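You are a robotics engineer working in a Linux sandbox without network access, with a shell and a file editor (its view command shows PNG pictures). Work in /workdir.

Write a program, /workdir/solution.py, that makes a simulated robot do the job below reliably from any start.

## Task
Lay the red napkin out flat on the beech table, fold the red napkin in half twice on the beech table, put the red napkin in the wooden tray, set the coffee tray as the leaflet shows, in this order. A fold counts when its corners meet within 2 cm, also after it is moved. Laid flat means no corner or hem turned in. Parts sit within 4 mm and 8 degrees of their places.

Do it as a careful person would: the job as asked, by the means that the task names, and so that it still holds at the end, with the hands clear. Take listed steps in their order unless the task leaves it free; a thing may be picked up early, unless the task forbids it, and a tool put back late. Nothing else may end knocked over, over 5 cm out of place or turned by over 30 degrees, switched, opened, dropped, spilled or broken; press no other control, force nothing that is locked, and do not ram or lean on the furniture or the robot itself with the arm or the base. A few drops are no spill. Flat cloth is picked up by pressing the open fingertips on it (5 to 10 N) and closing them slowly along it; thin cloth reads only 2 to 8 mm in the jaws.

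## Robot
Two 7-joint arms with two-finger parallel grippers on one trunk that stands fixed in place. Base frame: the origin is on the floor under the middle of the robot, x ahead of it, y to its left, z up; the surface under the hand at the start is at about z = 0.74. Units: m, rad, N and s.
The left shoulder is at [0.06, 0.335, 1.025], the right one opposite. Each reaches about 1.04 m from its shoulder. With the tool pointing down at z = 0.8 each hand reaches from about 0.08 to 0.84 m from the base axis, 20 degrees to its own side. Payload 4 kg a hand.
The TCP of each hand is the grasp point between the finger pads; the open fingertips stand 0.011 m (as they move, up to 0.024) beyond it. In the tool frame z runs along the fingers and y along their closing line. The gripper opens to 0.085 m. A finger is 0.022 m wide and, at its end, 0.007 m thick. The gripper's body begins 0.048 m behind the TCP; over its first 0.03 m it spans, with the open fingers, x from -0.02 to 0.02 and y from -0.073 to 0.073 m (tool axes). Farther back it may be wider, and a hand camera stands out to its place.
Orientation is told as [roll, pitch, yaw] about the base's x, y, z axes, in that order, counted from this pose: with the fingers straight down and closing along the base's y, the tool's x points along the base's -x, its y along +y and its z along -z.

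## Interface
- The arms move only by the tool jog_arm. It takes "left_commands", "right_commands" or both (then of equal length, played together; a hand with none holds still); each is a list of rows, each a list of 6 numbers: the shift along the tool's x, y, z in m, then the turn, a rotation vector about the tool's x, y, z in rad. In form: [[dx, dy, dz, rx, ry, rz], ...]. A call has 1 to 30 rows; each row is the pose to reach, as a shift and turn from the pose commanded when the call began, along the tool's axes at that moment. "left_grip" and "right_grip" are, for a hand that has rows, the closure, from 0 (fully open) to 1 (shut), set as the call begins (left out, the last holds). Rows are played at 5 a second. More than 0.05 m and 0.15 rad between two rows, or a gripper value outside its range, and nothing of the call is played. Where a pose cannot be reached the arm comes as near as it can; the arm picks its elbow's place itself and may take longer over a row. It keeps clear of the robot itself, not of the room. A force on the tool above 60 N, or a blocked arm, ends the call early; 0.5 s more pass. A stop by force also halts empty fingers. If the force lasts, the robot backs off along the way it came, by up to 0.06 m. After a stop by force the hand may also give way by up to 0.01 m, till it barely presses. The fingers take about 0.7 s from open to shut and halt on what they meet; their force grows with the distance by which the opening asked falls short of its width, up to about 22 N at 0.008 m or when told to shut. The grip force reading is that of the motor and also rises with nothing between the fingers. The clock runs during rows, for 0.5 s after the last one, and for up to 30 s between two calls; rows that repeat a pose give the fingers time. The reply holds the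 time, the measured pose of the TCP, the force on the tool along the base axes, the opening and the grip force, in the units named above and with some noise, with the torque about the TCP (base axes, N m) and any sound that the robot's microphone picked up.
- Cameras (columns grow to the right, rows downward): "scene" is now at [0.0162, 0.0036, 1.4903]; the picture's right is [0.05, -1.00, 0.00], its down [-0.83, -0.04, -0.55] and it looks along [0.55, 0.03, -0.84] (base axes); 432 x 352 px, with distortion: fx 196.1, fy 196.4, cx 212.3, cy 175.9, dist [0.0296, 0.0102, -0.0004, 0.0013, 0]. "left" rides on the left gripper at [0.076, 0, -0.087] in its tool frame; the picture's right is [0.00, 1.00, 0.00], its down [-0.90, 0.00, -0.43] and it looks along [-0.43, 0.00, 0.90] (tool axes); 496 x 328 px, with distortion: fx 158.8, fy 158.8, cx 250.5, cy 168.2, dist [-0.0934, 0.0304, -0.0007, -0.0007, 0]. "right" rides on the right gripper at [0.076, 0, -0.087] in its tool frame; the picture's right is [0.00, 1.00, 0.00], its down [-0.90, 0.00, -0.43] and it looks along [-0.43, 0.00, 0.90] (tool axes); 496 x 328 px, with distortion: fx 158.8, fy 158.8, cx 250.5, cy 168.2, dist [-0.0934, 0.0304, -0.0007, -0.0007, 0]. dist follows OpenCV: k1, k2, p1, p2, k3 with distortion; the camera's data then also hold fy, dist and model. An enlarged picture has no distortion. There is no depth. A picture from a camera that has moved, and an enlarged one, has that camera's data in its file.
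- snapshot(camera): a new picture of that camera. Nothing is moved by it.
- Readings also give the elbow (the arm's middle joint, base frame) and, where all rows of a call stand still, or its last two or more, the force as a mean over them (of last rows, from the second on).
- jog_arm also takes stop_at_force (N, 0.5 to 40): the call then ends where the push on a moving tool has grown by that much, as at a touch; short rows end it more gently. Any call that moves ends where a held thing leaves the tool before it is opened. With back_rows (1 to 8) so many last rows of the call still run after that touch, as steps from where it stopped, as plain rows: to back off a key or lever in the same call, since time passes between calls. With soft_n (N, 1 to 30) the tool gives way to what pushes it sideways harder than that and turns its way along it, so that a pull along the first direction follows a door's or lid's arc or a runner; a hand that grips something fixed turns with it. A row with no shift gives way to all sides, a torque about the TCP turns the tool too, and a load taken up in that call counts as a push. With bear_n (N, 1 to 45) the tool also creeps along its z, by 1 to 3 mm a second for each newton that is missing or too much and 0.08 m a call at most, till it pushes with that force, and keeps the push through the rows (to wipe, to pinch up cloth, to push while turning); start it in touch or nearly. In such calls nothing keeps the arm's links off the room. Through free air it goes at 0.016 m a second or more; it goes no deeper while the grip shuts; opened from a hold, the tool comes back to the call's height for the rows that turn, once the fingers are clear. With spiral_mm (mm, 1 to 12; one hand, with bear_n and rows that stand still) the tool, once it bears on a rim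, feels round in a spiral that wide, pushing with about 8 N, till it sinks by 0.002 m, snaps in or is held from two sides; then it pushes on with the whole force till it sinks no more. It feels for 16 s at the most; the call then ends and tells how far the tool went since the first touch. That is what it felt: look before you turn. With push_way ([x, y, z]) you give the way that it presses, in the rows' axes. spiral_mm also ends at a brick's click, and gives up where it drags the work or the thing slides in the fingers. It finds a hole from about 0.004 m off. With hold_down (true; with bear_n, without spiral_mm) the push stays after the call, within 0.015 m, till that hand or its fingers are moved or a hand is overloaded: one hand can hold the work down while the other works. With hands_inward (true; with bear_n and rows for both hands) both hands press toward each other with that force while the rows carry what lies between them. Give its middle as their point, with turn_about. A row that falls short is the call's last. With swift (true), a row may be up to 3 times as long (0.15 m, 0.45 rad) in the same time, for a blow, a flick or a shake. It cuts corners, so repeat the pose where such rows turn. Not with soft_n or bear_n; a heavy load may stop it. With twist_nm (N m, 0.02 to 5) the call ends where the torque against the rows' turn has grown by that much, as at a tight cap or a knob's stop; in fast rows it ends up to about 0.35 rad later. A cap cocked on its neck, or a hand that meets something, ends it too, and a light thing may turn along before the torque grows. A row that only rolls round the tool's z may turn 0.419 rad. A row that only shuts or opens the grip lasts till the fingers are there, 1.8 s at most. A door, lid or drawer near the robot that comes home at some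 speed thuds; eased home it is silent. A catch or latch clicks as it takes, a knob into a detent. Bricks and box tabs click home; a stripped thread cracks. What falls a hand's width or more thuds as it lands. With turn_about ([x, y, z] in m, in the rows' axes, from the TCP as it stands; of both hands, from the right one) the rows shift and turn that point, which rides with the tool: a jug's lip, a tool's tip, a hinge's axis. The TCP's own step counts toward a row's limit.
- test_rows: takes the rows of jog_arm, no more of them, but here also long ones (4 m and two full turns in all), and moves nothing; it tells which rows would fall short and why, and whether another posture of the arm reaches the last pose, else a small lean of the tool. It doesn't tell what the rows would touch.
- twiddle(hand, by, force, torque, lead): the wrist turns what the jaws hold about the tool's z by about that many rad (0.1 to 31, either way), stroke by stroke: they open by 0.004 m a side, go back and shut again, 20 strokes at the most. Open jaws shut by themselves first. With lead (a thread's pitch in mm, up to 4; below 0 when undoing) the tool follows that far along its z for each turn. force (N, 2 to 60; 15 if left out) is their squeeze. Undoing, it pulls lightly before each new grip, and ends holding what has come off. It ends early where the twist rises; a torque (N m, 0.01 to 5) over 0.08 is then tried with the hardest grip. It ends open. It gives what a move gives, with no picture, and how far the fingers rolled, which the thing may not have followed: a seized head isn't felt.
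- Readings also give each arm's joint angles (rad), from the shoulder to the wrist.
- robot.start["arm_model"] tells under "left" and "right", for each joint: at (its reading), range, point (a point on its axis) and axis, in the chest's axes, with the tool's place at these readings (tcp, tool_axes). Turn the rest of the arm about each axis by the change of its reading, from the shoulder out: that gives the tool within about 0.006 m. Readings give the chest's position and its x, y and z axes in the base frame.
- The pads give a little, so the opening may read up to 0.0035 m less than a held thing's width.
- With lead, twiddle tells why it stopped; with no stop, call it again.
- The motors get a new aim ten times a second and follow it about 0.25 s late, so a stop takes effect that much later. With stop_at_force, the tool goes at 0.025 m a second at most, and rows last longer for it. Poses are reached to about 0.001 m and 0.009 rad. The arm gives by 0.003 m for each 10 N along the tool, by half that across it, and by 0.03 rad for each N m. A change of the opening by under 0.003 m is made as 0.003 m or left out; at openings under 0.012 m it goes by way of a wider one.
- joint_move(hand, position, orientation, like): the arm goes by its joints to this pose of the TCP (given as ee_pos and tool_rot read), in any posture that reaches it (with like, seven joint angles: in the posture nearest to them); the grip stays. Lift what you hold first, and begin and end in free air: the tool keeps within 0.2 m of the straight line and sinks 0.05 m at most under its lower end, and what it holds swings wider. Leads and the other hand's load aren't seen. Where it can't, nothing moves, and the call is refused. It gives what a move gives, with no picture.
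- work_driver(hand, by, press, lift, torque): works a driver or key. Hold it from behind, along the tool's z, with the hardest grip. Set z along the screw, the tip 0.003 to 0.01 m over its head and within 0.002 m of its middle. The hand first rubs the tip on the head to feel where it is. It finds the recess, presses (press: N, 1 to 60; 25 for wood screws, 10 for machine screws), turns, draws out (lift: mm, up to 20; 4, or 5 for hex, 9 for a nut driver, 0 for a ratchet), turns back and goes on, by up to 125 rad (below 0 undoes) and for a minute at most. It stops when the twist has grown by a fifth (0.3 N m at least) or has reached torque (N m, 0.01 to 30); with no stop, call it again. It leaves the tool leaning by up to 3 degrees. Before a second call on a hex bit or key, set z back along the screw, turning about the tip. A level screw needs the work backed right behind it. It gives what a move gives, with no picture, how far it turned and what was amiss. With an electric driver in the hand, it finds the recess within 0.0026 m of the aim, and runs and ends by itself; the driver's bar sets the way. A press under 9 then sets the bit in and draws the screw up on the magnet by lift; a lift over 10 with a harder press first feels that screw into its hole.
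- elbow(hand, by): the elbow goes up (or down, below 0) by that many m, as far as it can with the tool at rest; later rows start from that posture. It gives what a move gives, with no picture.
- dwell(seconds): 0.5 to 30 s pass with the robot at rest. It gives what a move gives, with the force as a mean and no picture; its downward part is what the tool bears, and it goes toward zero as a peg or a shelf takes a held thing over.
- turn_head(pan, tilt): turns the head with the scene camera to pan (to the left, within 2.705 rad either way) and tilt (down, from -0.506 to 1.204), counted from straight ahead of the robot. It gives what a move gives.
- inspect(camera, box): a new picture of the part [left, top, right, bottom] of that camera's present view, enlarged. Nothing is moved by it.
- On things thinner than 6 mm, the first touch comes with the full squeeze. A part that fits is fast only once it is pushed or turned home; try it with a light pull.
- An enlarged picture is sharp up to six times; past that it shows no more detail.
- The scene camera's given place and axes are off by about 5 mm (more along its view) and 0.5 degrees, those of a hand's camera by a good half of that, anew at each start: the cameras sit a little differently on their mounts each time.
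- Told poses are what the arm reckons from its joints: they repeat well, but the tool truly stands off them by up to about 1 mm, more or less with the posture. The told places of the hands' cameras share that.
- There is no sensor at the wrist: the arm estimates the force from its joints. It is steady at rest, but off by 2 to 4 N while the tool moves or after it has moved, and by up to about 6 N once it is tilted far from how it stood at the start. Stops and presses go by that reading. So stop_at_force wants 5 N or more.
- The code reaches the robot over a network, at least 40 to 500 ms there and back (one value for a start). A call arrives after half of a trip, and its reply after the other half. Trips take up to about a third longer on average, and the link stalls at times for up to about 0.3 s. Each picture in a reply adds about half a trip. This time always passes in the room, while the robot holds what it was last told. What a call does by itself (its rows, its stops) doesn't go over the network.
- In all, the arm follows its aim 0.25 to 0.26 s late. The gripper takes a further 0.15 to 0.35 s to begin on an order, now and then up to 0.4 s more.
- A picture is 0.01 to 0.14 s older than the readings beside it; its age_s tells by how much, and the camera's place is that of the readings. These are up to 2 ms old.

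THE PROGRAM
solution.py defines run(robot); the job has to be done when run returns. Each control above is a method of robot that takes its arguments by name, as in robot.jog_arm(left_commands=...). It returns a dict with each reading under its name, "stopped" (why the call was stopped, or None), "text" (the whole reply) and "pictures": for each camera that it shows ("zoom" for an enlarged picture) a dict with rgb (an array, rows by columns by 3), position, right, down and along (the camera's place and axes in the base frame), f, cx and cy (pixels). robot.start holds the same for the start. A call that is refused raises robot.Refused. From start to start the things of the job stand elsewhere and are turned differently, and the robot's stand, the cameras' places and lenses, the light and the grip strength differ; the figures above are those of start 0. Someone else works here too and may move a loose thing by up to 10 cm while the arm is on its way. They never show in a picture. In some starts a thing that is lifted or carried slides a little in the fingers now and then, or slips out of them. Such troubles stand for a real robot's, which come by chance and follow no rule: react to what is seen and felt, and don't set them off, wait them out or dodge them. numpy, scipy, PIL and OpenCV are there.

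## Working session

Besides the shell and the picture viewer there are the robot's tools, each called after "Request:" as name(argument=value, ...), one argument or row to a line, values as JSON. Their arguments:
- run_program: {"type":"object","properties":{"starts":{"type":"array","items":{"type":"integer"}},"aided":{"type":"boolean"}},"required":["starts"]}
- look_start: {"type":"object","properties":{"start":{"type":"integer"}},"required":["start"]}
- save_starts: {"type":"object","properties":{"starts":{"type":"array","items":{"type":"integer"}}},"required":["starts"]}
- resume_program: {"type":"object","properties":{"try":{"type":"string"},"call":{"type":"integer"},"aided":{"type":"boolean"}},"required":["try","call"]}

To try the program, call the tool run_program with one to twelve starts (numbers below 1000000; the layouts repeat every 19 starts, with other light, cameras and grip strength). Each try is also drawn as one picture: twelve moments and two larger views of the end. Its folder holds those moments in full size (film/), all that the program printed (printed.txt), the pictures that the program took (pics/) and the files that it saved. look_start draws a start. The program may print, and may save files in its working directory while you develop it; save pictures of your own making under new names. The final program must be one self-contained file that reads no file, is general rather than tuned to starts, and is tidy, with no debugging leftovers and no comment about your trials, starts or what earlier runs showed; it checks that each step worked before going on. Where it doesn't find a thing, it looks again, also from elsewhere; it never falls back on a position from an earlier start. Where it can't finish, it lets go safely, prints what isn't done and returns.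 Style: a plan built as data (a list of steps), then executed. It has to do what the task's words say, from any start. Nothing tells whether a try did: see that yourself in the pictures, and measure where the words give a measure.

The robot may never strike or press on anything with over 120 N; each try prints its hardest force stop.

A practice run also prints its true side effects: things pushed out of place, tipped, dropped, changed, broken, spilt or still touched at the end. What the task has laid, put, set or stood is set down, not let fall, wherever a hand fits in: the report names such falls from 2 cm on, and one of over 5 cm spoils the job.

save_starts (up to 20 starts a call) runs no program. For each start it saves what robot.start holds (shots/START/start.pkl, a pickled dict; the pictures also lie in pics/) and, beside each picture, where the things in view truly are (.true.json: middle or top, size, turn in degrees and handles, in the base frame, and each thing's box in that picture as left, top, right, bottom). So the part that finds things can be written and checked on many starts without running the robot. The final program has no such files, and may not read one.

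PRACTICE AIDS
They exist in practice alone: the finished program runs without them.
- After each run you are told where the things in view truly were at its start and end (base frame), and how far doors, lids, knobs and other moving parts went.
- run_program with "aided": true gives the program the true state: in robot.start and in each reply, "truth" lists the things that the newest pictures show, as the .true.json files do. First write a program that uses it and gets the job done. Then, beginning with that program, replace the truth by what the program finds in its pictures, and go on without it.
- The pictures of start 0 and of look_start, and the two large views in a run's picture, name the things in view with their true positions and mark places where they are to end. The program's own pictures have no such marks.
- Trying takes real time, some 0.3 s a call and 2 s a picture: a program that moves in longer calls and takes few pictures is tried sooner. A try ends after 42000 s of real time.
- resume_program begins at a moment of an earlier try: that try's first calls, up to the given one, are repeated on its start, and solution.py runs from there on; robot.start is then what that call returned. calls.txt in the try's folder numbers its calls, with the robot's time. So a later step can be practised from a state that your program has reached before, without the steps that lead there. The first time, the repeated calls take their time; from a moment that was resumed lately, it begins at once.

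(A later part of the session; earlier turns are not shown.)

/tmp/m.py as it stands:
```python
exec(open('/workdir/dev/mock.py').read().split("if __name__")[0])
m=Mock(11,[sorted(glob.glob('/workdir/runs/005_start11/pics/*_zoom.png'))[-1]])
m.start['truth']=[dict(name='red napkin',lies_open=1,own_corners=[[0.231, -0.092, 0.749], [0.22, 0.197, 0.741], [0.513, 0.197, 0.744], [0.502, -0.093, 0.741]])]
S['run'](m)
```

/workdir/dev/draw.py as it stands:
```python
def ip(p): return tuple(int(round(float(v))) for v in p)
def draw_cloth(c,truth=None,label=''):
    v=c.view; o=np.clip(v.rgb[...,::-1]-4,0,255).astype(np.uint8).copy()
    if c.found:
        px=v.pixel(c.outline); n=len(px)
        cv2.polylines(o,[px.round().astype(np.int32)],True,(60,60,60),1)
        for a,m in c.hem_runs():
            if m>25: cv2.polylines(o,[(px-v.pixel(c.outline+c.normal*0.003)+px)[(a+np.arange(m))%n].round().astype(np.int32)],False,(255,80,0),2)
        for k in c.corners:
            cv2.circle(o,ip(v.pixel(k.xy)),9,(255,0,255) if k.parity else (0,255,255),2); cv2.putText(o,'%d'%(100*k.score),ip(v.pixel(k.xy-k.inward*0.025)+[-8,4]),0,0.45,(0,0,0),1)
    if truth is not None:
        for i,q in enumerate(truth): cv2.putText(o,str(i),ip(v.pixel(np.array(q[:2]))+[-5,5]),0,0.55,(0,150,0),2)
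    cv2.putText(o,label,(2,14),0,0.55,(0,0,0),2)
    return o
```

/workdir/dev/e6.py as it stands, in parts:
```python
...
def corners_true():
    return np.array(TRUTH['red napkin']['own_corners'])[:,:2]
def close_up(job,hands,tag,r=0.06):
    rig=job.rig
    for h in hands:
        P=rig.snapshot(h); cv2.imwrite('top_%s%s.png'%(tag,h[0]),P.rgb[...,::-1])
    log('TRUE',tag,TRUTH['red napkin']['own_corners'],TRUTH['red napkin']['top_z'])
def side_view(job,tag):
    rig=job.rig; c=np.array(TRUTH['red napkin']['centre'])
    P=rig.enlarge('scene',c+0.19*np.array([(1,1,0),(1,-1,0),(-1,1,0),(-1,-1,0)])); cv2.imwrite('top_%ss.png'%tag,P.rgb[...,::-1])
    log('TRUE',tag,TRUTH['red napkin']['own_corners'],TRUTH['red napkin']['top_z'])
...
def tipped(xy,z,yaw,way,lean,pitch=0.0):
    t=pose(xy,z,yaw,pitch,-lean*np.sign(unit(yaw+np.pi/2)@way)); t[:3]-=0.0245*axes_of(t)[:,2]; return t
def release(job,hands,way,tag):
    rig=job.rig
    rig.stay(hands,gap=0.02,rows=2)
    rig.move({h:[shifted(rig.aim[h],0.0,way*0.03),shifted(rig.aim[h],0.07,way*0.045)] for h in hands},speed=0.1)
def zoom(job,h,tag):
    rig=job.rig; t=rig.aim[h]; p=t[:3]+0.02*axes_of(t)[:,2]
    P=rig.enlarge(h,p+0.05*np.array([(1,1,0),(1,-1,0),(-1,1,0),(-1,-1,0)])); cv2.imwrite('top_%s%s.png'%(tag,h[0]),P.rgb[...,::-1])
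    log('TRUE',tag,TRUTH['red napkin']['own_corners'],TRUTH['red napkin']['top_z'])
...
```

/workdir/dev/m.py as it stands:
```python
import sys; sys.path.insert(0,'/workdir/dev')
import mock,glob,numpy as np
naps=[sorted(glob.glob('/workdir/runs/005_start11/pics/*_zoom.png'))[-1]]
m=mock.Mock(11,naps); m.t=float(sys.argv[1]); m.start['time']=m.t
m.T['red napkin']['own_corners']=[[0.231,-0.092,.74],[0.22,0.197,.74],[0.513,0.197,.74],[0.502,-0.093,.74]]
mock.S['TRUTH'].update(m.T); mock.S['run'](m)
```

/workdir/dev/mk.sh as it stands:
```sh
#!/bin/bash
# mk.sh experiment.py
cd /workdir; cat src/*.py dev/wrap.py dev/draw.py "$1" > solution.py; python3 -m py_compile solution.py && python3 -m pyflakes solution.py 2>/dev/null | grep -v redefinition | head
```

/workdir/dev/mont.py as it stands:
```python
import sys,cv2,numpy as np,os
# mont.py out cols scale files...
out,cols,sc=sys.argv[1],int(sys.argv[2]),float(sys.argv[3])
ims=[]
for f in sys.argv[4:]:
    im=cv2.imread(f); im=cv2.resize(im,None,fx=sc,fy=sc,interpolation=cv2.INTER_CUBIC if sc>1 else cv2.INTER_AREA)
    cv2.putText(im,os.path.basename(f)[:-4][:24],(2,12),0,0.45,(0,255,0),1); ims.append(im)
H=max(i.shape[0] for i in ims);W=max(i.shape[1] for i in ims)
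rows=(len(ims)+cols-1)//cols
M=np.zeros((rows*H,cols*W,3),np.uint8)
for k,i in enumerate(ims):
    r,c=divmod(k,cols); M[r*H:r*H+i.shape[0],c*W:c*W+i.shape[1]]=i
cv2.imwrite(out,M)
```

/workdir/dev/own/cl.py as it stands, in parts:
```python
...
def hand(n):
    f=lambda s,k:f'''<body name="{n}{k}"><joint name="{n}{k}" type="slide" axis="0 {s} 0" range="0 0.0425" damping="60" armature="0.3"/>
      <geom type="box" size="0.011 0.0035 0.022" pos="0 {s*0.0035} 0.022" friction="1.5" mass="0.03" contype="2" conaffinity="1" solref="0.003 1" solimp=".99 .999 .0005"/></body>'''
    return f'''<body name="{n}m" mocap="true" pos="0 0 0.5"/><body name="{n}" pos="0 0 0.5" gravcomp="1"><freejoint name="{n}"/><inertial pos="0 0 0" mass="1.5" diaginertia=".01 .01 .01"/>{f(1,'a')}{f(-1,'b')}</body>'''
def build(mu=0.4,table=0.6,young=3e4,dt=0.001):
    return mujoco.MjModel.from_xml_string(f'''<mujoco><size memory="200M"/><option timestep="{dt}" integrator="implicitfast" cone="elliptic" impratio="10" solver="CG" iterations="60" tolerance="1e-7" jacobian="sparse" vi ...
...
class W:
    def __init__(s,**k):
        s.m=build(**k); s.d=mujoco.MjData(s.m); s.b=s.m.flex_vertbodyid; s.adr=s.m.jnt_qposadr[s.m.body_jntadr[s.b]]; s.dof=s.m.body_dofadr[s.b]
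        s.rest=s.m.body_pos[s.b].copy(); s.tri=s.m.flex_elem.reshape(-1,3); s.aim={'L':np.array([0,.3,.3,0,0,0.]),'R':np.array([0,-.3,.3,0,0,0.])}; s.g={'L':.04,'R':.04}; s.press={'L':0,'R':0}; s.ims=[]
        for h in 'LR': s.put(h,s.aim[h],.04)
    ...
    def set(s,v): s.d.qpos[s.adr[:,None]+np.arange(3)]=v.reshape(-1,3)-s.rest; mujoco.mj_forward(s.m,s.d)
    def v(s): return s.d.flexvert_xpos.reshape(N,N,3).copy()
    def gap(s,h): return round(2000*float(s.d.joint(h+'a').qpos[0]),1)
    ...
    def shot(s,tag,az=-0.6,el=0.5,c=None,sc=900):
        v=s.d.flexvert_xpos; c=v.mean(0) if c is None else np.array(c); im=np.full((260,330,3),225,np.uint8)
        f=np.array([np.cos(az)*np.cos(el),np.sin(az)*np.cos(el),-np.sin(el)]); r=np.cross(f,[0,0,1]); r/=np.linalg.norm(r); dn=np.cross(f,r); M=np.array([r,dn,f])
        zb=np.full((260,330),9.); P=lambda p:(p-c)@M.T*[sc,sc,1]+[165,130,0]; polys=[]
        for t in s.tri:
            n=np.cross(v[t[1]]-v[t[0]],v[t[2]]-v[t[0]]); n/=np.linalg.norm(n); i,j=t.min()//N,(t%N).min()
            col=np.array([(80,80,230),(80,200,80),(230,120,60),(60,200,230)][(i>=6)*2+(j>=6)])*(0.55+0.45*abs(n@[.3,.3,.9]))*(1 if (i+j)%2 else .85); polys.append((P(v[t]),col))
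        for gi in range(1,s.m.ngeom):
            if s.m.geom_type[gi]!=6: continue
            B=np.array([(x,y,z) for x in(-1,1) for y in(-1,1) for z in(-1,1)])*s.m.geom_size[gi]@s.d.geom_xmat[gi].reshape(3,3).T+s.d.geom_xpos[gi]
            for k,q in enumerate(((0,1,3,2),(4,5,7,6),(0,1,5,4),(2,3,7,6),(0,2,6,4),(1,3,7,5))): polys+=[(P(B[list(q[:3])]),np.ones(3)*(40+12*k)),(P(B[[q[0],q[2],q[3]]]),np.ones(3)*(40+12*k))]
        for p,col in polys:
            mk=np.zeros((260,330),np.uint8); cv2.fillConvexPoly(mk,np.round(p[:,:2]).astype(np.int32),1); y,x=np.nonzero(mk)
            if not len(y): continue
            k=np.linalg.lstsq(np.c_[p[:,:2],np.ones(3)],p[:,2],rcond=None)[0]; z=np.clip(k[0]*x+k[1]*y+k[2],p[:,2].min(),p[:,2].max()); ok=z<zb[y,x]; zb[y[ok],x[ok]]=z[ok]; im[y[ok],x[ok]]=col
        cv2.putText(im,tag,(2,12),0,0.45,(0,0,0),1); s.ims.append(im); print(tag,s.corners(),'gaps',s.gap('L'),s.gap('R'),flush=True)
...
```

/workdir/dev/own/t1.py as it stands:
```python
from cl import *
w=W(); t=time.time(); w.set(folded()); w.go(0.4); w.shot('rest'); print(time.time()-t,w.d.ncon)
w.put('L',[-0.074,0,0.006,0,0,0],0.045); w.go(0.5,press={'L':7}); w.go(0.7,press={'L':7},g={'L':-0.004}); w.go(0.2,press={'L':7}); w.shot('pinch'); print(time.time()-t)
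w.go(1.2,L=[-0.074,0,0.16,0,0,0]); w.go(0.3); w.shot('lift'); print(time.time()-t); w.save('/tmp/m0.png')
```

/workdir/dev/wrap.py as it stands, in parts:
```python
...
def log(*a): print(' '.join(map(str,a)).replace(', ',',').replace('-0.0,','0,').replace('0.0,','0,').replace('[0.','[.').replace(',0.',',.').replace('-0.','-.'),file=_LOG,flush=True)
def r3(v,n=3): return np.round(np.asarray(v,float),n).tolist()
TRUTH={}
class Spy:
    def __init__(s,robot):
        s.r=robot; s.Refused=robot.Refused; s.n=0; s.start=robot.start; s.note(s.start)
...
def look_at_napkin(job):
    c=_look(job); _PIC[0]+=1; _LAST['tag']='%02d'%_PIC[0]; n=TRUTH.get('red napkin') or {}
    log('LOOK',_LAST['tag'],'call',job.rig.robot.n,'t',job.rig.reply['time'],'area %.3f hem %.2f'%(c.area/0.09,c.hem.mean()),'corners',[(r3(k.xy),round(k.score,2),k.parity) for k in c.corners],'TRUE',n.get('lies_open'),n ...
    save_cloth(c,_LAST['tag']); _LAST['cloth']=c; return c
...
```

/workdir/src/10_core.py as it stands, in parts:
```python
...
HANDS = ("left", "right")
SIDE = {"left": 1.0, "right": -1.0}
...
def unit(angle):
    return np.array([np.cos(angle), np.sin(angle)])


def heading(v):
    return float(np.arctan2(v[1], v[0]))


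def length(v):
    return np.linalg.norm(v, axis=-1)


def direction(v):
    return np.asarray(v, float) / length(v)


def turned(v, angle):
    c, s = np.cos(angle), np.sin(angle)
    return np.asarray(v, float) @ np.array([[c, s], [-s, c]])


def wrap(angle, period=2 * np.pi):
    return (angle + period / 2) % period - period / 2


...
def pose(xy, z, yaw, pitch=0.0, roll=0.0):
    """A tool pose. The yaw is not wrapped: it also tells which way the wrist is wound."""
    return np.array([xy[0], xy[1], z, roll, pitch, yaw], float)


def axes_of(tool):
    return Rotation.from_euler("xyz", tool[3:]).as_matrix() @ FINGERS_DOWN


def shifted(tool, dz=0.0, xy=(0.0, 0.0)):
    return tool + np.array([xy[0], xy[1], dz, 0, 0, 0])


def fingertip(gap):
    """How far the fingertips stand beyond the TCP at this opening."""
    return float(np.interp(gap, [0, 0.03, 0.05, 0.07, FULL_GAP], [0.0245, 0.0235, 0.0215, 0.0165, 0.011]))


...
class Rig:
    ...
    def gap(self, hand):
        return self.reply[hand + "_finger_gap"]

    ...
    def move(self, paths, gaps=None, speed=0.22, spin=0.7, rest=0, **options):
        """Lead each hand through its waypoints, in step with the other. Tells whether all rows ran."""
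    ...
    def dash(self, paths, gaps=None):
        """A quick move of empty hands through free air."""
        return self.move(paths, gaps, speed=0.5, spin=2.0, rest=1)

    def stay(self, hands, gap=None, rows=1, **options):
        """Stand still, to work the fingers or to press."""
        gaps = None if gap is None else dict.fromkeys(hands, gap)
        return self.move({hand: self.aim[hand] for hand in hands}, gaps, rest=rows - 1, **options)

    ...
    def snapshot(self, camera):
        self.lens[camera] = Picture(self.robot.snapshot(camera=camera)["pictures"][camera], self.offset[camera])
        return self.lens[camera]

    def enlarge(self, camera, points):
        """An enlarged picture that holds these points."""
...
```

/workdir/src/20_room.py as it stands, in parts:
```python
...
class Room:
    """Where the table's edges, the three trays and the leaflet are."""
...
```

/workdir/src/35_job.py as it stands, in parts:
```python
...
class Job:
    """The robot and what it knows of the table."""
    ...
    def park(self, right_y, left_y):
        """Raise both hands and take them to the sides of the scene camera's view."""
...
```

```bash
cd /workdir/dev/own; python3 - <<'E'
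s=open('cl.py').read()
a=s.index("def build"); b=s.index("class W")
s=s[:a]+'''SOL='solref="0.004 1" solimp=".99 .999 .0005"'
def patch(name,i0,i1,j0,j1,extra):
    n=j1-j0+1; idx=lambda i,j:(i-i0)*n+j-j0
    el=[k for i in range(i0,i1) for j in range(j0,j1) for k in (idx(i,j),idx(i+1,j),idx(i+1,j+1),idx(i,j),idx(i+1,j+1),idx(i,j+1))]
    bs=[f'v{i}_{j}' for i in range(i0,i1+1) for j in range(j0,j1+1)]
    return f'<flex name="{name}" dim="2" radius="{R}" body="{" ".join(bs)}" vertex="{"0 0 0 "*len(bs)}" element="{" ".join(map(str,el))}">{extra}</flex>'
def build(mu=0.4,table=0.6,young=3e4,dt=0.001,solver='Newton'):
    vs=''.join(f"""<body name="v{i}_{j}" pos="{(i-6)*A} {(j-6)*A} {R}"><joint type="slide" axis="1 0 0"/><joint type="slide" axis="0 1 0"/><joint type="slide" axis="0 0 1"/>
     <geom size="{R}" mass="0.00012" contype="4" conaffinity="0" friction="{table}" {SOL}/></body>""" for i in range(N) for j in range(N))
    fl=patch('c',0,12,0,12,f'<contact contype="0" conaffinity="0" selfcollide="none" internal="false"/><elasticity young="{young}" poisson="0" thickness="0.001" elastic2d="bend"/>')
    fl+=''.join(patch(f'p{i}_{j}',i,i+4,j,j+4,f'<contact contype="1" conaffinity="1" selfcollide="auto" internal="false" friction="{mu}" {SOL}/>') for i in (0,4,8) for j in (0,4,8))
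    return mujoco.MjModel.from_xml_string(f"""<mujoco><size memory="300M"/><option timestep="{dt}" integrator="Euler" cone="pyramidal" solver="{solver}" iterations="20" tolerance="1e-8" jacobian="sparse"/>
<worldbody><geom type="plane" size="1 1 .1" friction="{table}" contype="0" conaffinity="6" {SOL}/>{hand('L')}{hand('R')}{vs}</worldbody><deformable>{fl}</deformable>
<equality><flex flex="c" solref="0.004 1" solimp=".97 .99 .001"/><joint joint1="La" joint2="Lb" solref="0.004 1"/><joint joint1="Ra" joint2="Rb" solref="0.004 1"/></equality>
<actuator><position joint="La" kp="6000" forcerange="-44 44"/><position joint="Ra" kp="6000" forcerange="-44 44"/></actuator></mujoco>""")
'''+s[b:]
s=s.replace("s.b=s.m.flex_vertbodyid;","s.b=s.m.flex_vertbodyid[:N*N];").replace("s.m.flex_elem.reshape(-1,3)","s.m.flex_elem.reshape(-1,3)[:288]").replace("s.d.flexvert_xpos.reshape(N,N,3)","s.d.flexvert_xpos[:N*N].reshape(N,N,3)").replace("v=s.d.flexvert_xpos;","v=s.d.flexvert_xpos[:N*N];")
open('cl.py','w').write(s)
E
timeout 400 python3 t1.py
```

```text
rest [[-147, -147, 2], [-147, 147, 2], [-147, 147, 1], [-147, -147, 1]] gaps 40.0 40.0
44.241045236587524 454
pinch [[-147, -147, 2], [-148, 145, 2], [-148, 147, 1], [-147, -147, 1]] gaps -1.0 40.0
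142.73447847366333
lift [[-147, -147, 2], [-148, 147, 2], [-148, 147, 1], [-147, -147, 1]] gaps -1.0 40.0
309.39113569259644WARNING: flex 'p0_0' is not rigid and has no equality constraints or passive forces
Element name 'p0_0', id 1, line 175

WARNING: flex 'p0_4' is not rigid and has no equality constraints or passive forces
Element name 'p0_4', id 2, line 175

WARNING: flex 'p0_8' is not rigid and has no equality constraints or passive forces
Element name 'p0_8', id 3, line 175

WARNING: flex 'p4_0' is not rigid and has no equality constraints or passive forces
Element name 'p4_0', id 4, line 175

WARNING: flex 'p4_4' is not rigid and has no equality constraints or passive forces
Element name 'p4_4', id 5, line 175

WARNING: flex 'p4_8' is not rigid and has no equality constraints or passive forces
Element name 'p4_8', id 6, line 175

WARNING: flex 'p8_0' is not rigid and has no equality constraints or passive forces
Element name 'p8_0', id 7, line 175

WARNING: flex 'p8_4' is not rigid and has no equality constraints or passive forces
Element name 'p8_4', id 8, line 175

WARNING: flex 'p8_8' is not rigid and has no equality constraints or passive forces
Element name 'p8_8', id 9, line 175
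```

```bash
cd /workdir; rm -rf dev/own; sed -n '112,118p' runs/009_start11/calls.txt; python3 - <<'E'
s=open('dev/e6.py').read()
head=s[:s.index("def zoom")]
body='''
def zoom(job,h,tag,r=0.045):
    rig=job.rig; rig.snapshot(h); t=rig.aim[h]; p=t[:3]+0.0245*axes_of(t)[:,2]; p[2]=max(p[2]-0.02,0.742)
    P=rig.enlarge(h,p+r*np.array([(1,1,0),(1,-1,0),(-1,1,0),(-1,-1,0)])); cv2.imwrite('top_%s%s.png'%(tag,h[0]),P.rgb[...,::-1])
    log('TRUE',tag,TRUTH['red napkin']['own_corners'],TRUTH['red napkin']['top_z'])
def go(job,ws,**k):
    rig=job.rig
    if not rig.move({h:[w[h] for w in ws] for h in ws[0]},**k): rig.move(ws[-1],**k)
def spread_of(): C=corners_true(); return max(length(a-b) for a in C for b in C)
def fold2(job):
    rig=job.rig; Y=np.array([0,1.0])
    C=corners_true(); L=(C[1]+C[2])/2; R=(C[0]+C[3])/2; line=direction(L-R); w=turned(line,-np.pi/2); yaw=heading(w)
    hem=(L+R)/2; crease=hem+0.148*w; g=0.045; P=-0.11; ys={'right':yaw,'left':yaw+np.pi}
    rig.dash({'left':[tipped(crease+0.02*w,0.9,ys['left'],Y,0,P),tipped(crease,0.8,ys['left'],Y,0,P)],'right':[tipped(hem,0.86,yaw,Y,0,P),tipped(hem+0.018*w,0.8,yaw,Y,0,P)]},dict.fromkeys(HANDS,g))
    rig.move({'right':tipped(hem+0.018*w,0.741,yaw,Y,0,P)},speed=0.12); rig.stay(['right'],rows=3,bear_n=5)
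    rig.move({'right':shifted(rig.aim['right'],xy=0.015*w)},speed=0.03,bear_n=5,rest=1)
    rig.move({'right':shifted(rig.aim['right'],0.03)},speed=0.12); zoom(job,'right','E1')
    spots={'right':hem+0.010*w,'left':crease-0.015*w}
    go(job,[{h:tipped(spots[h],0.742,ys[h],Y,0,P) for h in HANDS}],speed=0.1)
    rig.stay(HANDS,rows=4,bear_n=7); rig.stay(HANDS,gap=0.0,rows=4,bear_n=7); zoom(job,'right','E2'); zoom(job,'left','E2')
    def two(s,z,lean): return {h:tipped(spots[h]+s*line,z,ys[h],Y,lean,P) for h in HANDS}
    go(job,[two(0,0.90,0)],speed=0.15,rest=1); zoom(job,'right','E3',0.07)
    if min(c[2] for c in TRUTH['red napkin']['own_corners'])<0.748: return None
    go(job,[two(-0.17,0.90,0.4)],speed=0.15,rest=3)
    go(job,[two(-0.15,0.88,0.4),two(-0.04,0.845,0.4),two(0.03,0.80,0.4),two(0.075,0.753,0.4)],speed=0.12,rest=1)
    release(job,HANDS,line,'E'); return spots,line,w
def carry(job,spots,line,w):
    rig=job.rig; cloth=look_at_napkin(job); side_view(job,'E4')
    edge=(spots['left']+spots['right'])/2; edge=edge+line*(((cloth.outline-edge)@line)[np.abs((cloth.outline-edge)@w)<0.03].max()+0.006); log('edge',r3(edge))
    g=0.06; inner=edge-0.051*line; yaw=heading(w)
    rig.dash({'left':[pose(inner+g/2*line,0.95,yaw),pose(inner+g/2*line,0.82,yaw)]},{'left':g}); zoom(job,'left','C0',0.09)
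    rig.move({'left':tipped(inner+g/2*line,0.741,yaw,line,-0.08)},speed=0.12); rig.stay(['left'],rows=4,bear_n=7)
    for k in range(4):
        g-=0.015; rig.move({'left':shifted(rig.aim['left'],xy=-0.0075*line)},{'left':max(g,0)},speed=0.02,bear_n=7)
        if k==1: zoom(job,'left','C1')
    zoom(job,'left','C2'); at=rig.aim['left'][:2].copy()
    go(job,[{'left':tipped(at-0.03*line,0.82,yaw,line,0)},{'left':tipped(at-0.06*line,0.91,yaw,line,0)}],speed=0.15,rest=2); side_view(job,'C3')
    tray=np.array(TRUTH['wooden tray']['centre'][:2]); ty=wrap(np.radians(TRUTH['wooden tray']['yaw']),np.pi/2); way=unit(ty+np.pi/2)
    go(job,[{'left':tipped(tray+way*s,z,ty,way,l)} for s,z,l in ((-0.17,0.90,0),(-0.16,0.86,0),(-0.08,0.82,0),(-0.02,0.79,0),(0.03,0.752,0))],speed=0.12,rest=1)
    rig.stay(['left'],rows=2,bear_n=4)
    for k in range(3): rig.move({'left':shifted(rig.aim['left'],xy=0.009*way)},{'left':0.018*(k+1)},speed=0.025,bear_n=4)
    rig.move({'left':shifted(rig.aim['left'],0.1)},speed=0.12)
    close_up(job,['left'],'C4'); job.park(-0.3,0.1); side_view(job,'C5')
def run(robot):
    job=Job(Spy(robot)); log('START',_time.time())
    try:
        job.room=Room(job.rig.snapshot('scene')); o=fold2(job)
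        if o: carry(job,*o)
    except Exception: log(_tb.format_exc()); print(_tb.format_exc()[-300:])
    log('END',_time.time())
'''
open('dev/e7.py','w').write(head+body)
s=open('dev/m.py').read().replace("[[0.231,-0.092,.74],[0.22,0.197,.74],[0.513,0.197,.74],[0.502,-0.093,.74]]","[[.284,-.116,.75],[.284,.178,.75],[.283,.181,.75],[.282,-.111,.75]]"); open('dev/m.py','w').write(s)
E
dev/mk.sh dev/e7.py; python3 dev/m.py 100; tail -3 /tmp/mock/log.txt | cut -c1-200
```

```text
112 207.5 s snapshot
113 207.6 s snapshot
114 209.8 s jog_arm
115 209.9 s inspect
116 210.1 s inspect
117 212.0 s jog_arm
118 212.1 s snapshot
#50 inspect scene
TRUE C5 [[.284,-.116,.75],[.284,.178,.75],[.283,.181,.75],[.282,-.111,.75]] 0.803
END 1798653495.2444153
```

```bash
cd /workdir; sed -i 's/yaw,line,-0.08)/yaw,line,0.09)/' dev/e7.py; dev/mk.sh dev/e7.py
```

```text
(no output)
```

Request:
resume_program(
  try="009_start11",
  call=115,
  aided=true,
)

```text
start 11: the program ran to its end; ended at 228 s after 18 calls; force stops 0; side effects: guest basket was pushed out of place; guest napkin is still touched; picture: runs/011_start11/film.png
truly, at the start (base frame, m): red napkin middle [0.459, -0.019, 0.762], its own corners [[0.443, -0.025, 0.741], [0.546, -0.038, 0.741], [0.467, -0.051, 0.786], [0.35, 0.019, 0.741]], 18% lying open; beech table top [0.6, 0.03, 0.74], turned -90.0 degrees; wooden tray inside top [0.405, 0.384, 0.745], turned -89.0 degrees; copper coffee tray middle [0.302, -0.274, 0.745], turned -89.0 degrees; coffee saucer middle [0.54, -0.227, 0.754], turned -78.0 degrees; small water tumbler middle [0.441, -0.219, 0.78], turned -78.0 degrees; brass sweet dish middle [0.462, -0.298, 0.757], turned -78.0 degrees; lemon cologne bottle middle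 [0.493, -0.353, 0.784], turned -78.0 degrees; guest cup middle [0.609, -0.355, 0.772], turned 36.0 degrees; domed dish lid middle [0.486, -0.415, 0.767], turned -78.0 degrees; crockery tray middle [0.52, -0.305, 0.744], turned -78.0 degrees; coffee tray leaflet middle [0.675, 0.103, 0.873], turned -94.0 degrees; wooden tray middle [0.405, 0.384, 0.754], turned -89.0 degrees
truly, at the end (base frame, m): red napkin middle [0.37, 0.035, 0.83], its own corners [[0.301, 0.008, 0.767], [0.301, 0.035, 0.772], [0.33, 0.047, 0.741], [0.34, 0.038, 0.741]], 8% lying open; wooden tray inside top [0.407, 0.471, 0.745], turned -88.0 degrees; copper coffee tray middle [0.302, -0.274, 0.745], turned -89.0 degrees; coffee saucer middle [0.54, -0.227, 0.754], turned -78.0 degrees; small water tumbler middle [0.441, -0.219, 0.78], turned -78.0 degrees; brass sweet dish middle [0.462, -0.298, 0.757], turned -78.0 degrees; lemon cologne bottle middle [0.493, -0.353, 0.784], turned -78.0 degrees; guest cup middle [0.609, -0.355, 0.772], turned 36.0 degrees; domed dish lid middle [0.486, -0.415, 0.767], turned -78.0 degrees; coffee tray leaflet middle [0.675, 0.103, 0.873], turned -94.0 degrees; crockery tray middle [0.52, -0.305, 0.744], turned -78.0 degrees
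```

```bash
cd /workdir; grep -v "snapshot\|inspect" runs/011_start11/log.txt | sed 's/ q\[[^]]*\]//g' | cut -c1-230; cd runs/011_start11; python3 ../../dev/mont.py /tmp/m0.png 4 0.8 $(ls -tr top_[EC]*.png | sort -t_ -k2,2 -s | grep _E) $(ls top_C*.png 2>/dev/null)
```

```text
START 1798655570.2802486
#2 jog_ 7 {'swift': True,'left_grip': 0.47,'right_grip': 0.47} t 214.2  L [.435,.032,.825] [0,-.11,3.14] F[-1.0,0,-1.0] gap 0.0446 R [.298,.033,.825] [.01,-.11,.0] F[0,0,2.0] gap 0.0446
#3 jog_ 3 {} t 215.4  R [.297,.033,.766] [0,-.11,-.0] F[0,-1.0,2.0] gap 0.0446
#4 jog_ 3 {'bear_n': 5} t 216.6  R [.298,.033,.764] [0,-.11,-.0] F[0,-1.0,2.0] gap 0.0446
#5 jog_ 4 {'bear_n': 5} t 218.0  R [.313,.033,.764] [.01,-.11,.0] F[-1.0,-1.0,4.0] gap 0.0446
#6 jog_ 2 {} t 219.0  R [.313,.033,.793] [0,-.11,.0] F[0,-1.0,-.0] gap 0.0446
TRUE E1 [[.292,-.113,.745],[.292,.177,.744],[.291,.18,.743],[.291,-.108,.741]] 0.748
#9 jog_ 3 {} t 220.5  L [.42,.032,.767] [0,-.11,3.14] F[-1.0,1.0,1.0] gap 0.0446 R [.29,.033,.765] [0,-.11,.0] F[1.0,-1.0,.0] gap 0.0446
#10 jog_ 4 {'bear_n': 7} t 221.9  L [.42,.031,.763] [0,-.1,3.14] F[-2.0,0,8.0] gap 0.0454 R [.291,.033,.764] [0,-.11,-.0] F[0,-1.0,7.0] gap 0.0446
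#11 jog_ 4 {'bear_n': 7,'left_grip': 1.0,'right_grip': 1.0} t 225.5  L [.42,.031,.766] [0,-.1,-3.14] F[-2.0,-1.0,6.0] gap 0.0025 R [.291,.033,.766] [0,-.12,-.01] F[0,-1.0,7.0] gap 0.0014
TRUE E2 [[.291,-.093,.745],[.301,.162,.741],[.306,.172,.744],[.291,-.091,.741]] 0.764
TRUE E2 [[.291,-.093,.745],[.301,.162,.741],[.306,.172,.744],[.291,-.091,.741]] 0.764
#16 jog_ 7 {} t 228.2  L [.419,.034,.921] [0,-.11,3.14] F[-2.0,-1.0,-1.0] gap 0.0025 R [.291,.033,.921] [0,-.11,.0] F[0,0,1.0] gap 0.0014
TRUE E3 [[.302,.006,.767],[.302,.034,.772],[.33,.047,.741],[.34,.038,.741]] 0.914
END 1798655759.3179293
```

View /tmp/m0.png

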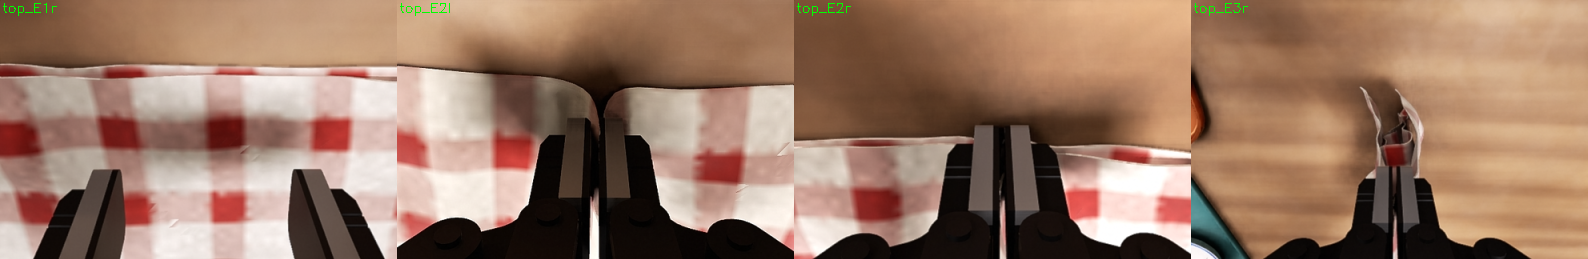

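```bash
cd /workdir; python3 - <<'E'
s=open('dev/e7.py').read()
a=s.index("    hem=(L+R)/2"); b=s.index("    def two(")
s=s[:a]+'''    hem=(L+R)/2; crease=hem+0.148*w; g=G; P=PITCH; ys={'right':yaw,'left':yaw+np.pi}; spots={'right':hem+INSET*w,'left':crease-0.015*w}
    rig.dash({h:[tipped(spots[h]+SIDE[h]*0.02*w,0.88,ys[h],Y,0,P),tipped(spots[h],0.78,ys[h],Y,0,P)] for h in HANDS},dict.fromkeys(HANDS,g))
    go(job,[{h:tipped(spots[h],0.742-0.0245+fingertip(g),ys[h],Y,0,P) for h in HANDS}],speed=0.1)
    rig.stay(HANDS,rows=4,bear_n=FORCE); rig.stay(HANDS,gap=0.0,rows=4,bear_n=FORCE); zoom(job,'right','E2')
'''+s[b:]
s=s.replace("go(job,[two(0,0.90,0)],speed=0.15,rest=1); zoom(job,'right','E3',0.07)","go(job,[two(0,0.775,0)],speed=0.15); zoom(job,'right','E25'); H=0.918-g/2; go(job,[two(0,H,0)],speed=0.15,rest=1); zoom(job,'right','E3',0.07)")
s=s.replace("two(-0.17,0.90,0.4)","two(-0.17,H,0.4)").replace("two(-0.15,0.88,0.4),two(-0.04,0.845,0.4),two(0.03,0.80,0.4),two(0.075,0.753,0.4)","two(-0.15,H-0.02,0.4),two(-0.04,H-0.055,0.4),two(0.02,0.79,0.4),two(0.055,0.755,0.4)")
s=s.replace("way*0.03),shifted(rig.aim[h],0.07,way*0.045)","way*0.045),shifted(rig.aim[h],0.07,way*0.06)")
s="G,FORCE,INSET,PITCH=0.085,10,0.016,-0.05\n"+s
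open('dev/e7.py','w').write(s)
E
cat > dev/show.sh <<'E'
#!/bin/bash
cd /workdir/runs/$1; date; grep -v "snapshot\|inspect\|START\|END" log.txt | sed 's/ q\[[^]]*\]//g' | cut -c1-${2:-200}; python3 ../../dev/mont.py /tmp/m0.png 4 0.8 $(ls top_E*.png top_C*.png 2>/dev/null | sort -r -t_ -k2.1,2.1 -s)
E
chmod +x dev/show.sh; dev/mk.sh dev/e7.py; python3 dev/m.py 100; tail -2 /tmp/mock/log.txt | cut -c1-200
```

```text
TRUE C5 [[.284,-.116,.75],[.284,.178,.75],[.283,.181,.75],[.282,-.111,.75]] 0.803
END 1798655984.9427493
```

Request:
resume_program(
  try="009_start11",
  call=115,
  aided=true,
)

```text
start 11: the program ran to its end; ended at 226 s after 13 calls; force stops 0; side effects: guest basket was pushed out of place; guest napkin is still touched; picture: runs/012_start11/film.png
truly, at the start (base frame, m): red napkin middle [0.459, -0.019, 0.762], its own corners [[0.443, -0.025, 0.741], [0.546, -0.038, 0.741], [0.467, -0.051, 0.786], [0.35, 0.019, 0.741]], 18% lying open; beech table top [0.6, 0.03, 0.74], turned -90.0 degrees; wooden tray inside top [0.405, 0.384, 0.745], turned -89.0 degrees; copper coffee tray middle [0.302, -0.274, 0.745], turned -89.0 degrees; coffee saucer middle [0.54, -0.227, 0.754], turned -78.0 degrees; small water tumbler middle [0.441, -0.219, 0.78], turned -78.0 degrees; brass sweet dish middle [0.462, -0.298, 0.757], turned -78.0 degrees; lemon cologne bottle middle [0.493, -0.353, 0.784], turned -78.0 degrees; guest cup middle [0.609, -0.355, 0.772], turned 36.0 degrees; domed dish lid middle [0.486, -0.415, 0.767], turned -78.0 degrees; crockery tray middle [0.52, -0.305, 0.744], turned -78.0 degrees; coffee tray leaflet middle [0.675, 0.103, 0.873], turned -94.0 degrees; wooden tray middle [0.405, 0.384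, 0.754], turned -89.0 degrees
truly, at the end (base frame, m): red napkin middle [0.354, 0.031, 0.829], its own corners [[0.285, 0.009, 0.77], [0.292, 0.028, 0.757], [0.298, 0.028, 0.741], [0.288, 0.032, 0.769]], 7% lying open; wooden tray inside top [0.407, 0.471, 0.745], turned -88.0 degrees; copper coffee tray middle [0.302, -0.274, 0.745], turned -89.0 degrees; coffee saucer middle [0.54, -0.227, 0.754], turned -78.0 degrees; small water tumbler middle [0.441, -0.219, 0.78], turned -78.0 degrees; brass sweet dish middle [0.462, -0.298, 0.757], turned -78.0 degrees; lemon cologne bottle middle [0.493, -0.353, 0.784], turned -78.0 degrees; guest cup middle [0.609, -0.355, 0.772], turned 36.0 degrees; domed dish lid middle [0.486, -0.415, 0.767], turned -78.0 degrees; coffee tray leaflet middle [0.675, 0.103, 0.873], turned -94.0 degrees; crockery tray middle [0.52, -0.305, 0.744], turned -78.0 degrees
```

```bash
/workdir/dev/show.sh 012_start11
```

```text
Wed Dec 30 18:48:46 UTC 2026
#2 jog_ 7 {'swift': True,'left_grip': 0,'right_grip': 0.0} t 214.1  L [.418,.032,.806] [0,-.05,3.14] F[-2.0,0,-1.0] gap 0.0853 R [.297,.034,.805] [0,-.04,.0] F[0,1.0,2.0] gap 0.085
#3 jog_ 3 {} t 215.3  L [.418,.032,.754] [0,-.05,3.14] F[-1.0,-1.0,.0] gap 0.0853 R [.297,.033,.754] [0,-.05,-.0] F[0,-1.0,2.0] gap 0.085
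#4 jog_ 4 {'bear_n': 10} t 216.8  L [.419,.031,.752] [0,-.04,3.14] F[-2.0,1.0,10.0] gap 0.0857 R [.298,.034,.753] [0,-.05,-.0] F[-1.0,-2.0,11.0] gap 0.0857
#5 jog_ 4 {'bear_n': 10,'left_grip': 1.0,'right_grip': 1.0} t 223.0  L [.42,.03,.765] [0,-.04,-3.14] F[-4.0,-2.0,11.0] gap 0.0036 R [.298,.034,.766] [.01,-.05,-.0] F[1.0,-2.0,12.0] gap 0.0036
TRUE E2 [[.28,-.07,.745],[.286,.142,.741],[.29,.153,.744],[.279,-.067,.741]] 0.773
#8 jog_ 2 {} t 224.3  L [.416,.035,.794] [0,-.06,3.13] F[-1.0,-1.0,.0] gap 0.0036 R [.297,.032,.796] [0,-.05,-.0] F[-1.0,0,.0] gap 0.0036
TRUE E25 [[.282,-.062,.746],[.283,.14,.741],[.289,.153,.744],[.281,-.058,.741]] 0.802
#11 jog_ 5 {} t 226.2  L [.417,.032,.9] [0,-.05,-3.14] F[-1.0,-1.0,-1.0] gap 0.0036 R [.297,.032,.896] [0,-.05,-.0] F[-1.0,1.0,.0] gap 0.0036
TRUE E3 [[.285,.008,.77],[.292,.029,.757],[.299,.028,.741],[.288,.033,.769]] 0.906
```

View /tmp/m0.png

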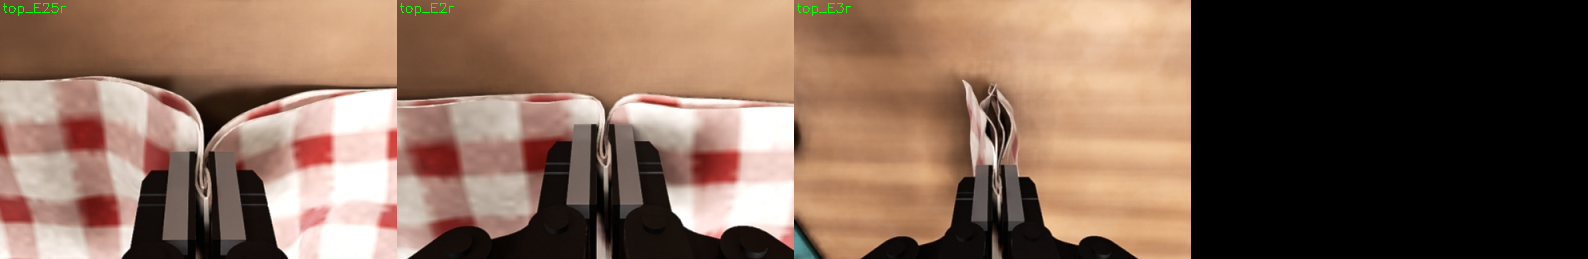

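```bash
cd /workdir; python3 - <<'E'
s=open('dev/e7.py').read()
s=s[s.index("\n")+1:]
s=s.replace("go(job,[two(0,0.775,0)],speed=0.15); zoom(job,'right','E25'); H=0.918-g/2;","H=0.93-g/2;")
s=s.replace("if min(c[2] for c in TRUTH['red napkin']['own_corners'])<0.748: return None","if rig.gap('right')<0.0026: return None")
s=s.replace("two(-0.15,H-0.02,0.4),two(-0.04,H-0.055,0.4),two(0.02,0.79,0.4),two(0.055,0.755,0.4)","two(-0.15,H-0.028,0.4),two(-0.04,H-0.068,0.4),two(0.02,0.79,0.4),two(0.055,0.755,0.4)")
s=s.replace("release(job,HANDS,line,'E'); return","zoom(job,'right','E35',0.1); release(job,HANDS,line,'E'); return")
a=s.index("    g=0.06; inner"); b=s.index("    zoom(job,'left','C2')")
s=s[:a]+'''    yaw=heading(w); g=0.06 if SCRAPE else 0.085; spot=edge-(0.051-g/2 if SCRAPE else 0.0735)*line
    rig.dash({'left':[pose(spot,0.95,yaw),pose(spot,0.82,yaw)]},{'left':g}); zoom(job,'left','C0',0.09)
    rig.move({'left':tipped(spot,0.746-0.0245+fingertip(g),yaw,line,0.09*SCRAPE)},speed=0.12); rig.stay(['left'],rows=4,bear_n=7 if SCRAPE else 10)
    for k in range(4*SCRAPE):
        g-=0.015; rig.move({'left':shifted(rig.aim['left'],xy=-0.0075*line)},{'left':max(g,0)},speed=0.02,bear_n=7)
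        if k==1: zoom(job,'left','C1')
    if not SCRAPE: rig.stay(['left'],gap=0.0,rows=4,bear_n=10)
'''+s[b:]
a=s.index("    go(job,[{'left':tipped(at-0.03"); b=s.index("    rig.move({'left':shifted(rig.aim['left'],0.1)}")
s=s[:a]+'''    tray=np.array(TRUTH['wooden tray']['centre'][:2]); ty=wrap(np.radians(TRUTH['wooden tray']['yaw']),np.pi/2); way=unit(ty+np.pi/2)
    if SCRAPE:
        go(job,[{'left':tipped(at-0.03*line,0.82,yaw,line,0)},{'left':tipped(at-0.06*line,0.89,yaw,line,0)}],speed=0.15,rest=2); side_view(job,'C3')
        go(job,[{'left':tipped(tray+way*s,z,ty,way,l)} for s,z,l in ((-0.16,0.89,0),(-0.15,0.85,0),(-0.08,0.815,0),(-0.02,0.785,0),(0.03,0.752,0))],speed=0.12,rest=1)
        rig.stay(['left'],rows=2,bear_n=4); log('x'); zoom(job,'left','C35',0.1)
        for k in range(3): rig.move({'left':shifted(rig.aim['left'],xy=0.009*way)},{'left':0.018*(k+1)},speed=0.025,bear_n=4)
    else:
        go(job,[{'left':tipped(at,0.85,yaw,line,0)}],speed=0.15,rest=2); side_view(job,'C3')
        go(job,[{'left':tipped(tray,z,ty,way,0)} for z in (0.85,0.752)],speed=0.12,rest=1); zoom(job,'left','C35',0.1)
        rig.stay(['left'],rows=2,bear_n=10); rig.stay(['left'],gap=0.085,rows=6,bear_n=10)
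'''+s[b:]
open('dev/e8body.py','w').write(s)
E
cat > dev/v.sh <<'E'
#!/bin/bash
cd /workdir; (echo "$2"; cat $1) > /tmp/v.py; dev/mk.sh /tmp/v.py
E
chmod +x dev/v.sh; sed -i "s/if rig.gap('right')<0.0026/if 0.0016<rig.gap('right')<0.0026/" dev/e8body.py
for v in 0 1; do dev/v.sh dev/e8body.py "G,FORCE,INSET,PITCH,SCRAPE=0.064,10,0.016,-0.05,$v"; python3 dev/m.py 100; tail -2 /tmp/mock/log.txt | cut -c1-200; done
```

```text
TRUE C5 [[.284,-.116,.75],[.284,.178,.75],[.283,.181,.75],[.282,-.111,.75]] 0.803
END 1798662472.3300998
TRUE C5 [[.284,-.116,.75],[.284,.178,.75],[.283,.181,.75],[.282,-.111,.75]] 0.803
END 1798662475.9317324
```

Request:
resume_program(
  try="009_start11",
  call=115,
  aided=true,
)

```text
start 11: the program ran to its end; ended at 268 s after 45 calls; force stops 0; side effects: guest basket was pushed out of place; picture: runs/013_start11/film.png
truly, at the start (base frame, m): red napkin middle [0.459, -0.019, 0.762], its own corners [[0.443, -0.025, 0.741], [0.546, -0.038, 0.741], [0.467, -0.051, 0.786], [0.35, 0.019, 0.741]], 18% lying open; beech table top [0.6, 0.03, 0.74], turned -90.0 degrees; wooden tray inside top [0.405, 0.384, 0.745], turned -89.0 degrees; copper coffee tray middle [0.302, -0.274, 0.745], turned -89.0 degrees; coffee saucer middle [0.54, -0.227, 0.754], turned -78.0 degrees; small water tumbler middle [0.441, -0.219, 0.78], turned -78.0 degrees; brass sweet dish middle [0.462, -0.298, 0.757], turned -78.0 degrees; lemon cologne bottle middle [0.493, -0.353, 0.784], turned -78.0 degrees; guest cup middle [0.609, -0.355, 0.772], turned 36.0 degrees; domed dish lid middle [0.486, -0.415, 0.767], turned -78.0 degrees; crockery tray middle [0.52, -0.305, 0.744], turned -78.0 degrees; coffee tray leaflet middle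 [0.675, 0.103, 0.873], turned -94.0 degrees; wooden tray middle [0.405, 0.384, 0.754], turned -89.0 degrees
truly, at the end (base frame, m): red napkin middle [0.399, 0.463, 0.749], its own corners [[0.328, 0.397, 0.754], [0.335, 0.39, 0.746], [0.331, 0.386, 0.751], [0.327, 0.401, 0.75]], 26% lying open; beech table top [0.6, 0.03, 0.74], turned -90.0 degrees; wooden tray inside top [0.407, 0.471, 0.745], turned -88.0 degrees; copper coffee tray middle [0.302, -0.274, 0.745], turned -89.0 degrees; coffee saucer middle [0.54, -0.227, 0.754], turned -78.0 degrees; small water tumbler middle [0.441, -0.219, 0.78], turned -78.0 degrees; brass sweet dish middle [0.462, -0.298, 0.757], turned -78.0 degrees; lemon cologne bottle middle [0.493, -0.353, 0.784], turned -78.0 degrees; guest cup middle [0.609, -0.355, 0.772], turned 36.0 degrees; domed dish lid middle [0.486, -0.415, 0.767], turned -78.0 degrees; crockery tray middle [0.52, -0.305, 0.744], turned -78.0 degrees; coffee tray leaflet middle [0.675, 0.103, 0.873], turned -94.0 degrees
```

```bash
cd /workdir; dev/v.sh dev/e8body.py "G,FORCE,INSET,PITCH,SCRAPE=0.056,15,0.016,-0.05,0"
```

```text
(no output)
```

Request:
resume_program(
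  try="009_start11",
  call=115,
  aided=true,
)

```text
start 11: the program ran to its end; ended at 265 s after 38 calls; force stops 0; side effects: guest basket was pushed out of place; picture: runs/014_start11/film.png
truly, at the start (base frame, m): red napkin middle [0.459, -0.019, 0.762], its own corners [[0.443, -0.025, 0.741], [0.546, -0.038, 0.741], [0.467, -0.051, 0.786], [0.35, 0.019, 0.741]], 18% lying open; beech table top [0.6, 0.03, 0.74], turned -90.0 degrees; wooden tray inside top [0.405, 0.384, 0.745], turned -89.0 degrees; copper coffee tray middle [0.302, -0.274, 0.745], turned -89.0 degrees; coffee saucer middle [0.54, -0.227, 0.754], turned -78.0 degrees; small water tumbler middle [0.441, -0.219, 0.78], turned -78.0 degrees; brass sweet dish middle [0.462, -0.298, 0.757], turned -78.0 degrees; lemon cologne bottle middle [0.493, -0.353, 0.784], turned -78.0 degrees; guest cup middle [0.609, -0.355, 0.772], turned 36.0 degrees; domed dish lid middle [0.486, -0.415, 0.767], turned -78.0 degrees; crockery tray middle [0.52, -0.305, 0.744], turned -78.0 degrees; coffee tray leaflet middle [0.675, 0.103, 0.873], turned -94.0 degrees; wooden tray middle [0.405, 0.384, 0.754], turned -89.0 degrees
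truly, at the end (base frame, m): red napkin middle [0.415, 0.469, 0.758], its own corners [[0.348, 0.397, 0.752], [0.359, 0.451, 0.746], [0.379, 0.458, 0.745], [0.392, 0.442, 0.746]], 22% lying open; beech table top [0.6, 0.03, 0.74], turned -90.0 degrees; wooden tray inside top [0.407, 0.471, 0.745], turned -88.0 degrees; copper coffee tray middle [0.302, -0.274, 0.745], turned -89.0 degrees; coffee saucer middle [0.54, -0.227, 0.754], turned -78.0 degrees; small water tumbler middle [0.441, -0.219, 0.78], turned -78.0 degrees; brass sweet dish middle [0.462, -0.298, 0.757], turned -78.0 degrees; lemon cologne bottle middle [0.493, -0.353, 0.784], turned -78.0 degrees; guest cup middle [0.609, -0.355, 0.772], turned 36.0 degrees; domed dish lid middle [0.486, -0.415, 0.767], turned -78.0 degrees; crockery tray middle [0.52, -0.305, 0.744], turned -78.0 degrees; coffee tray leaflet middle [0.675, 0.103, 0.873], turned -94.0 degrees
```

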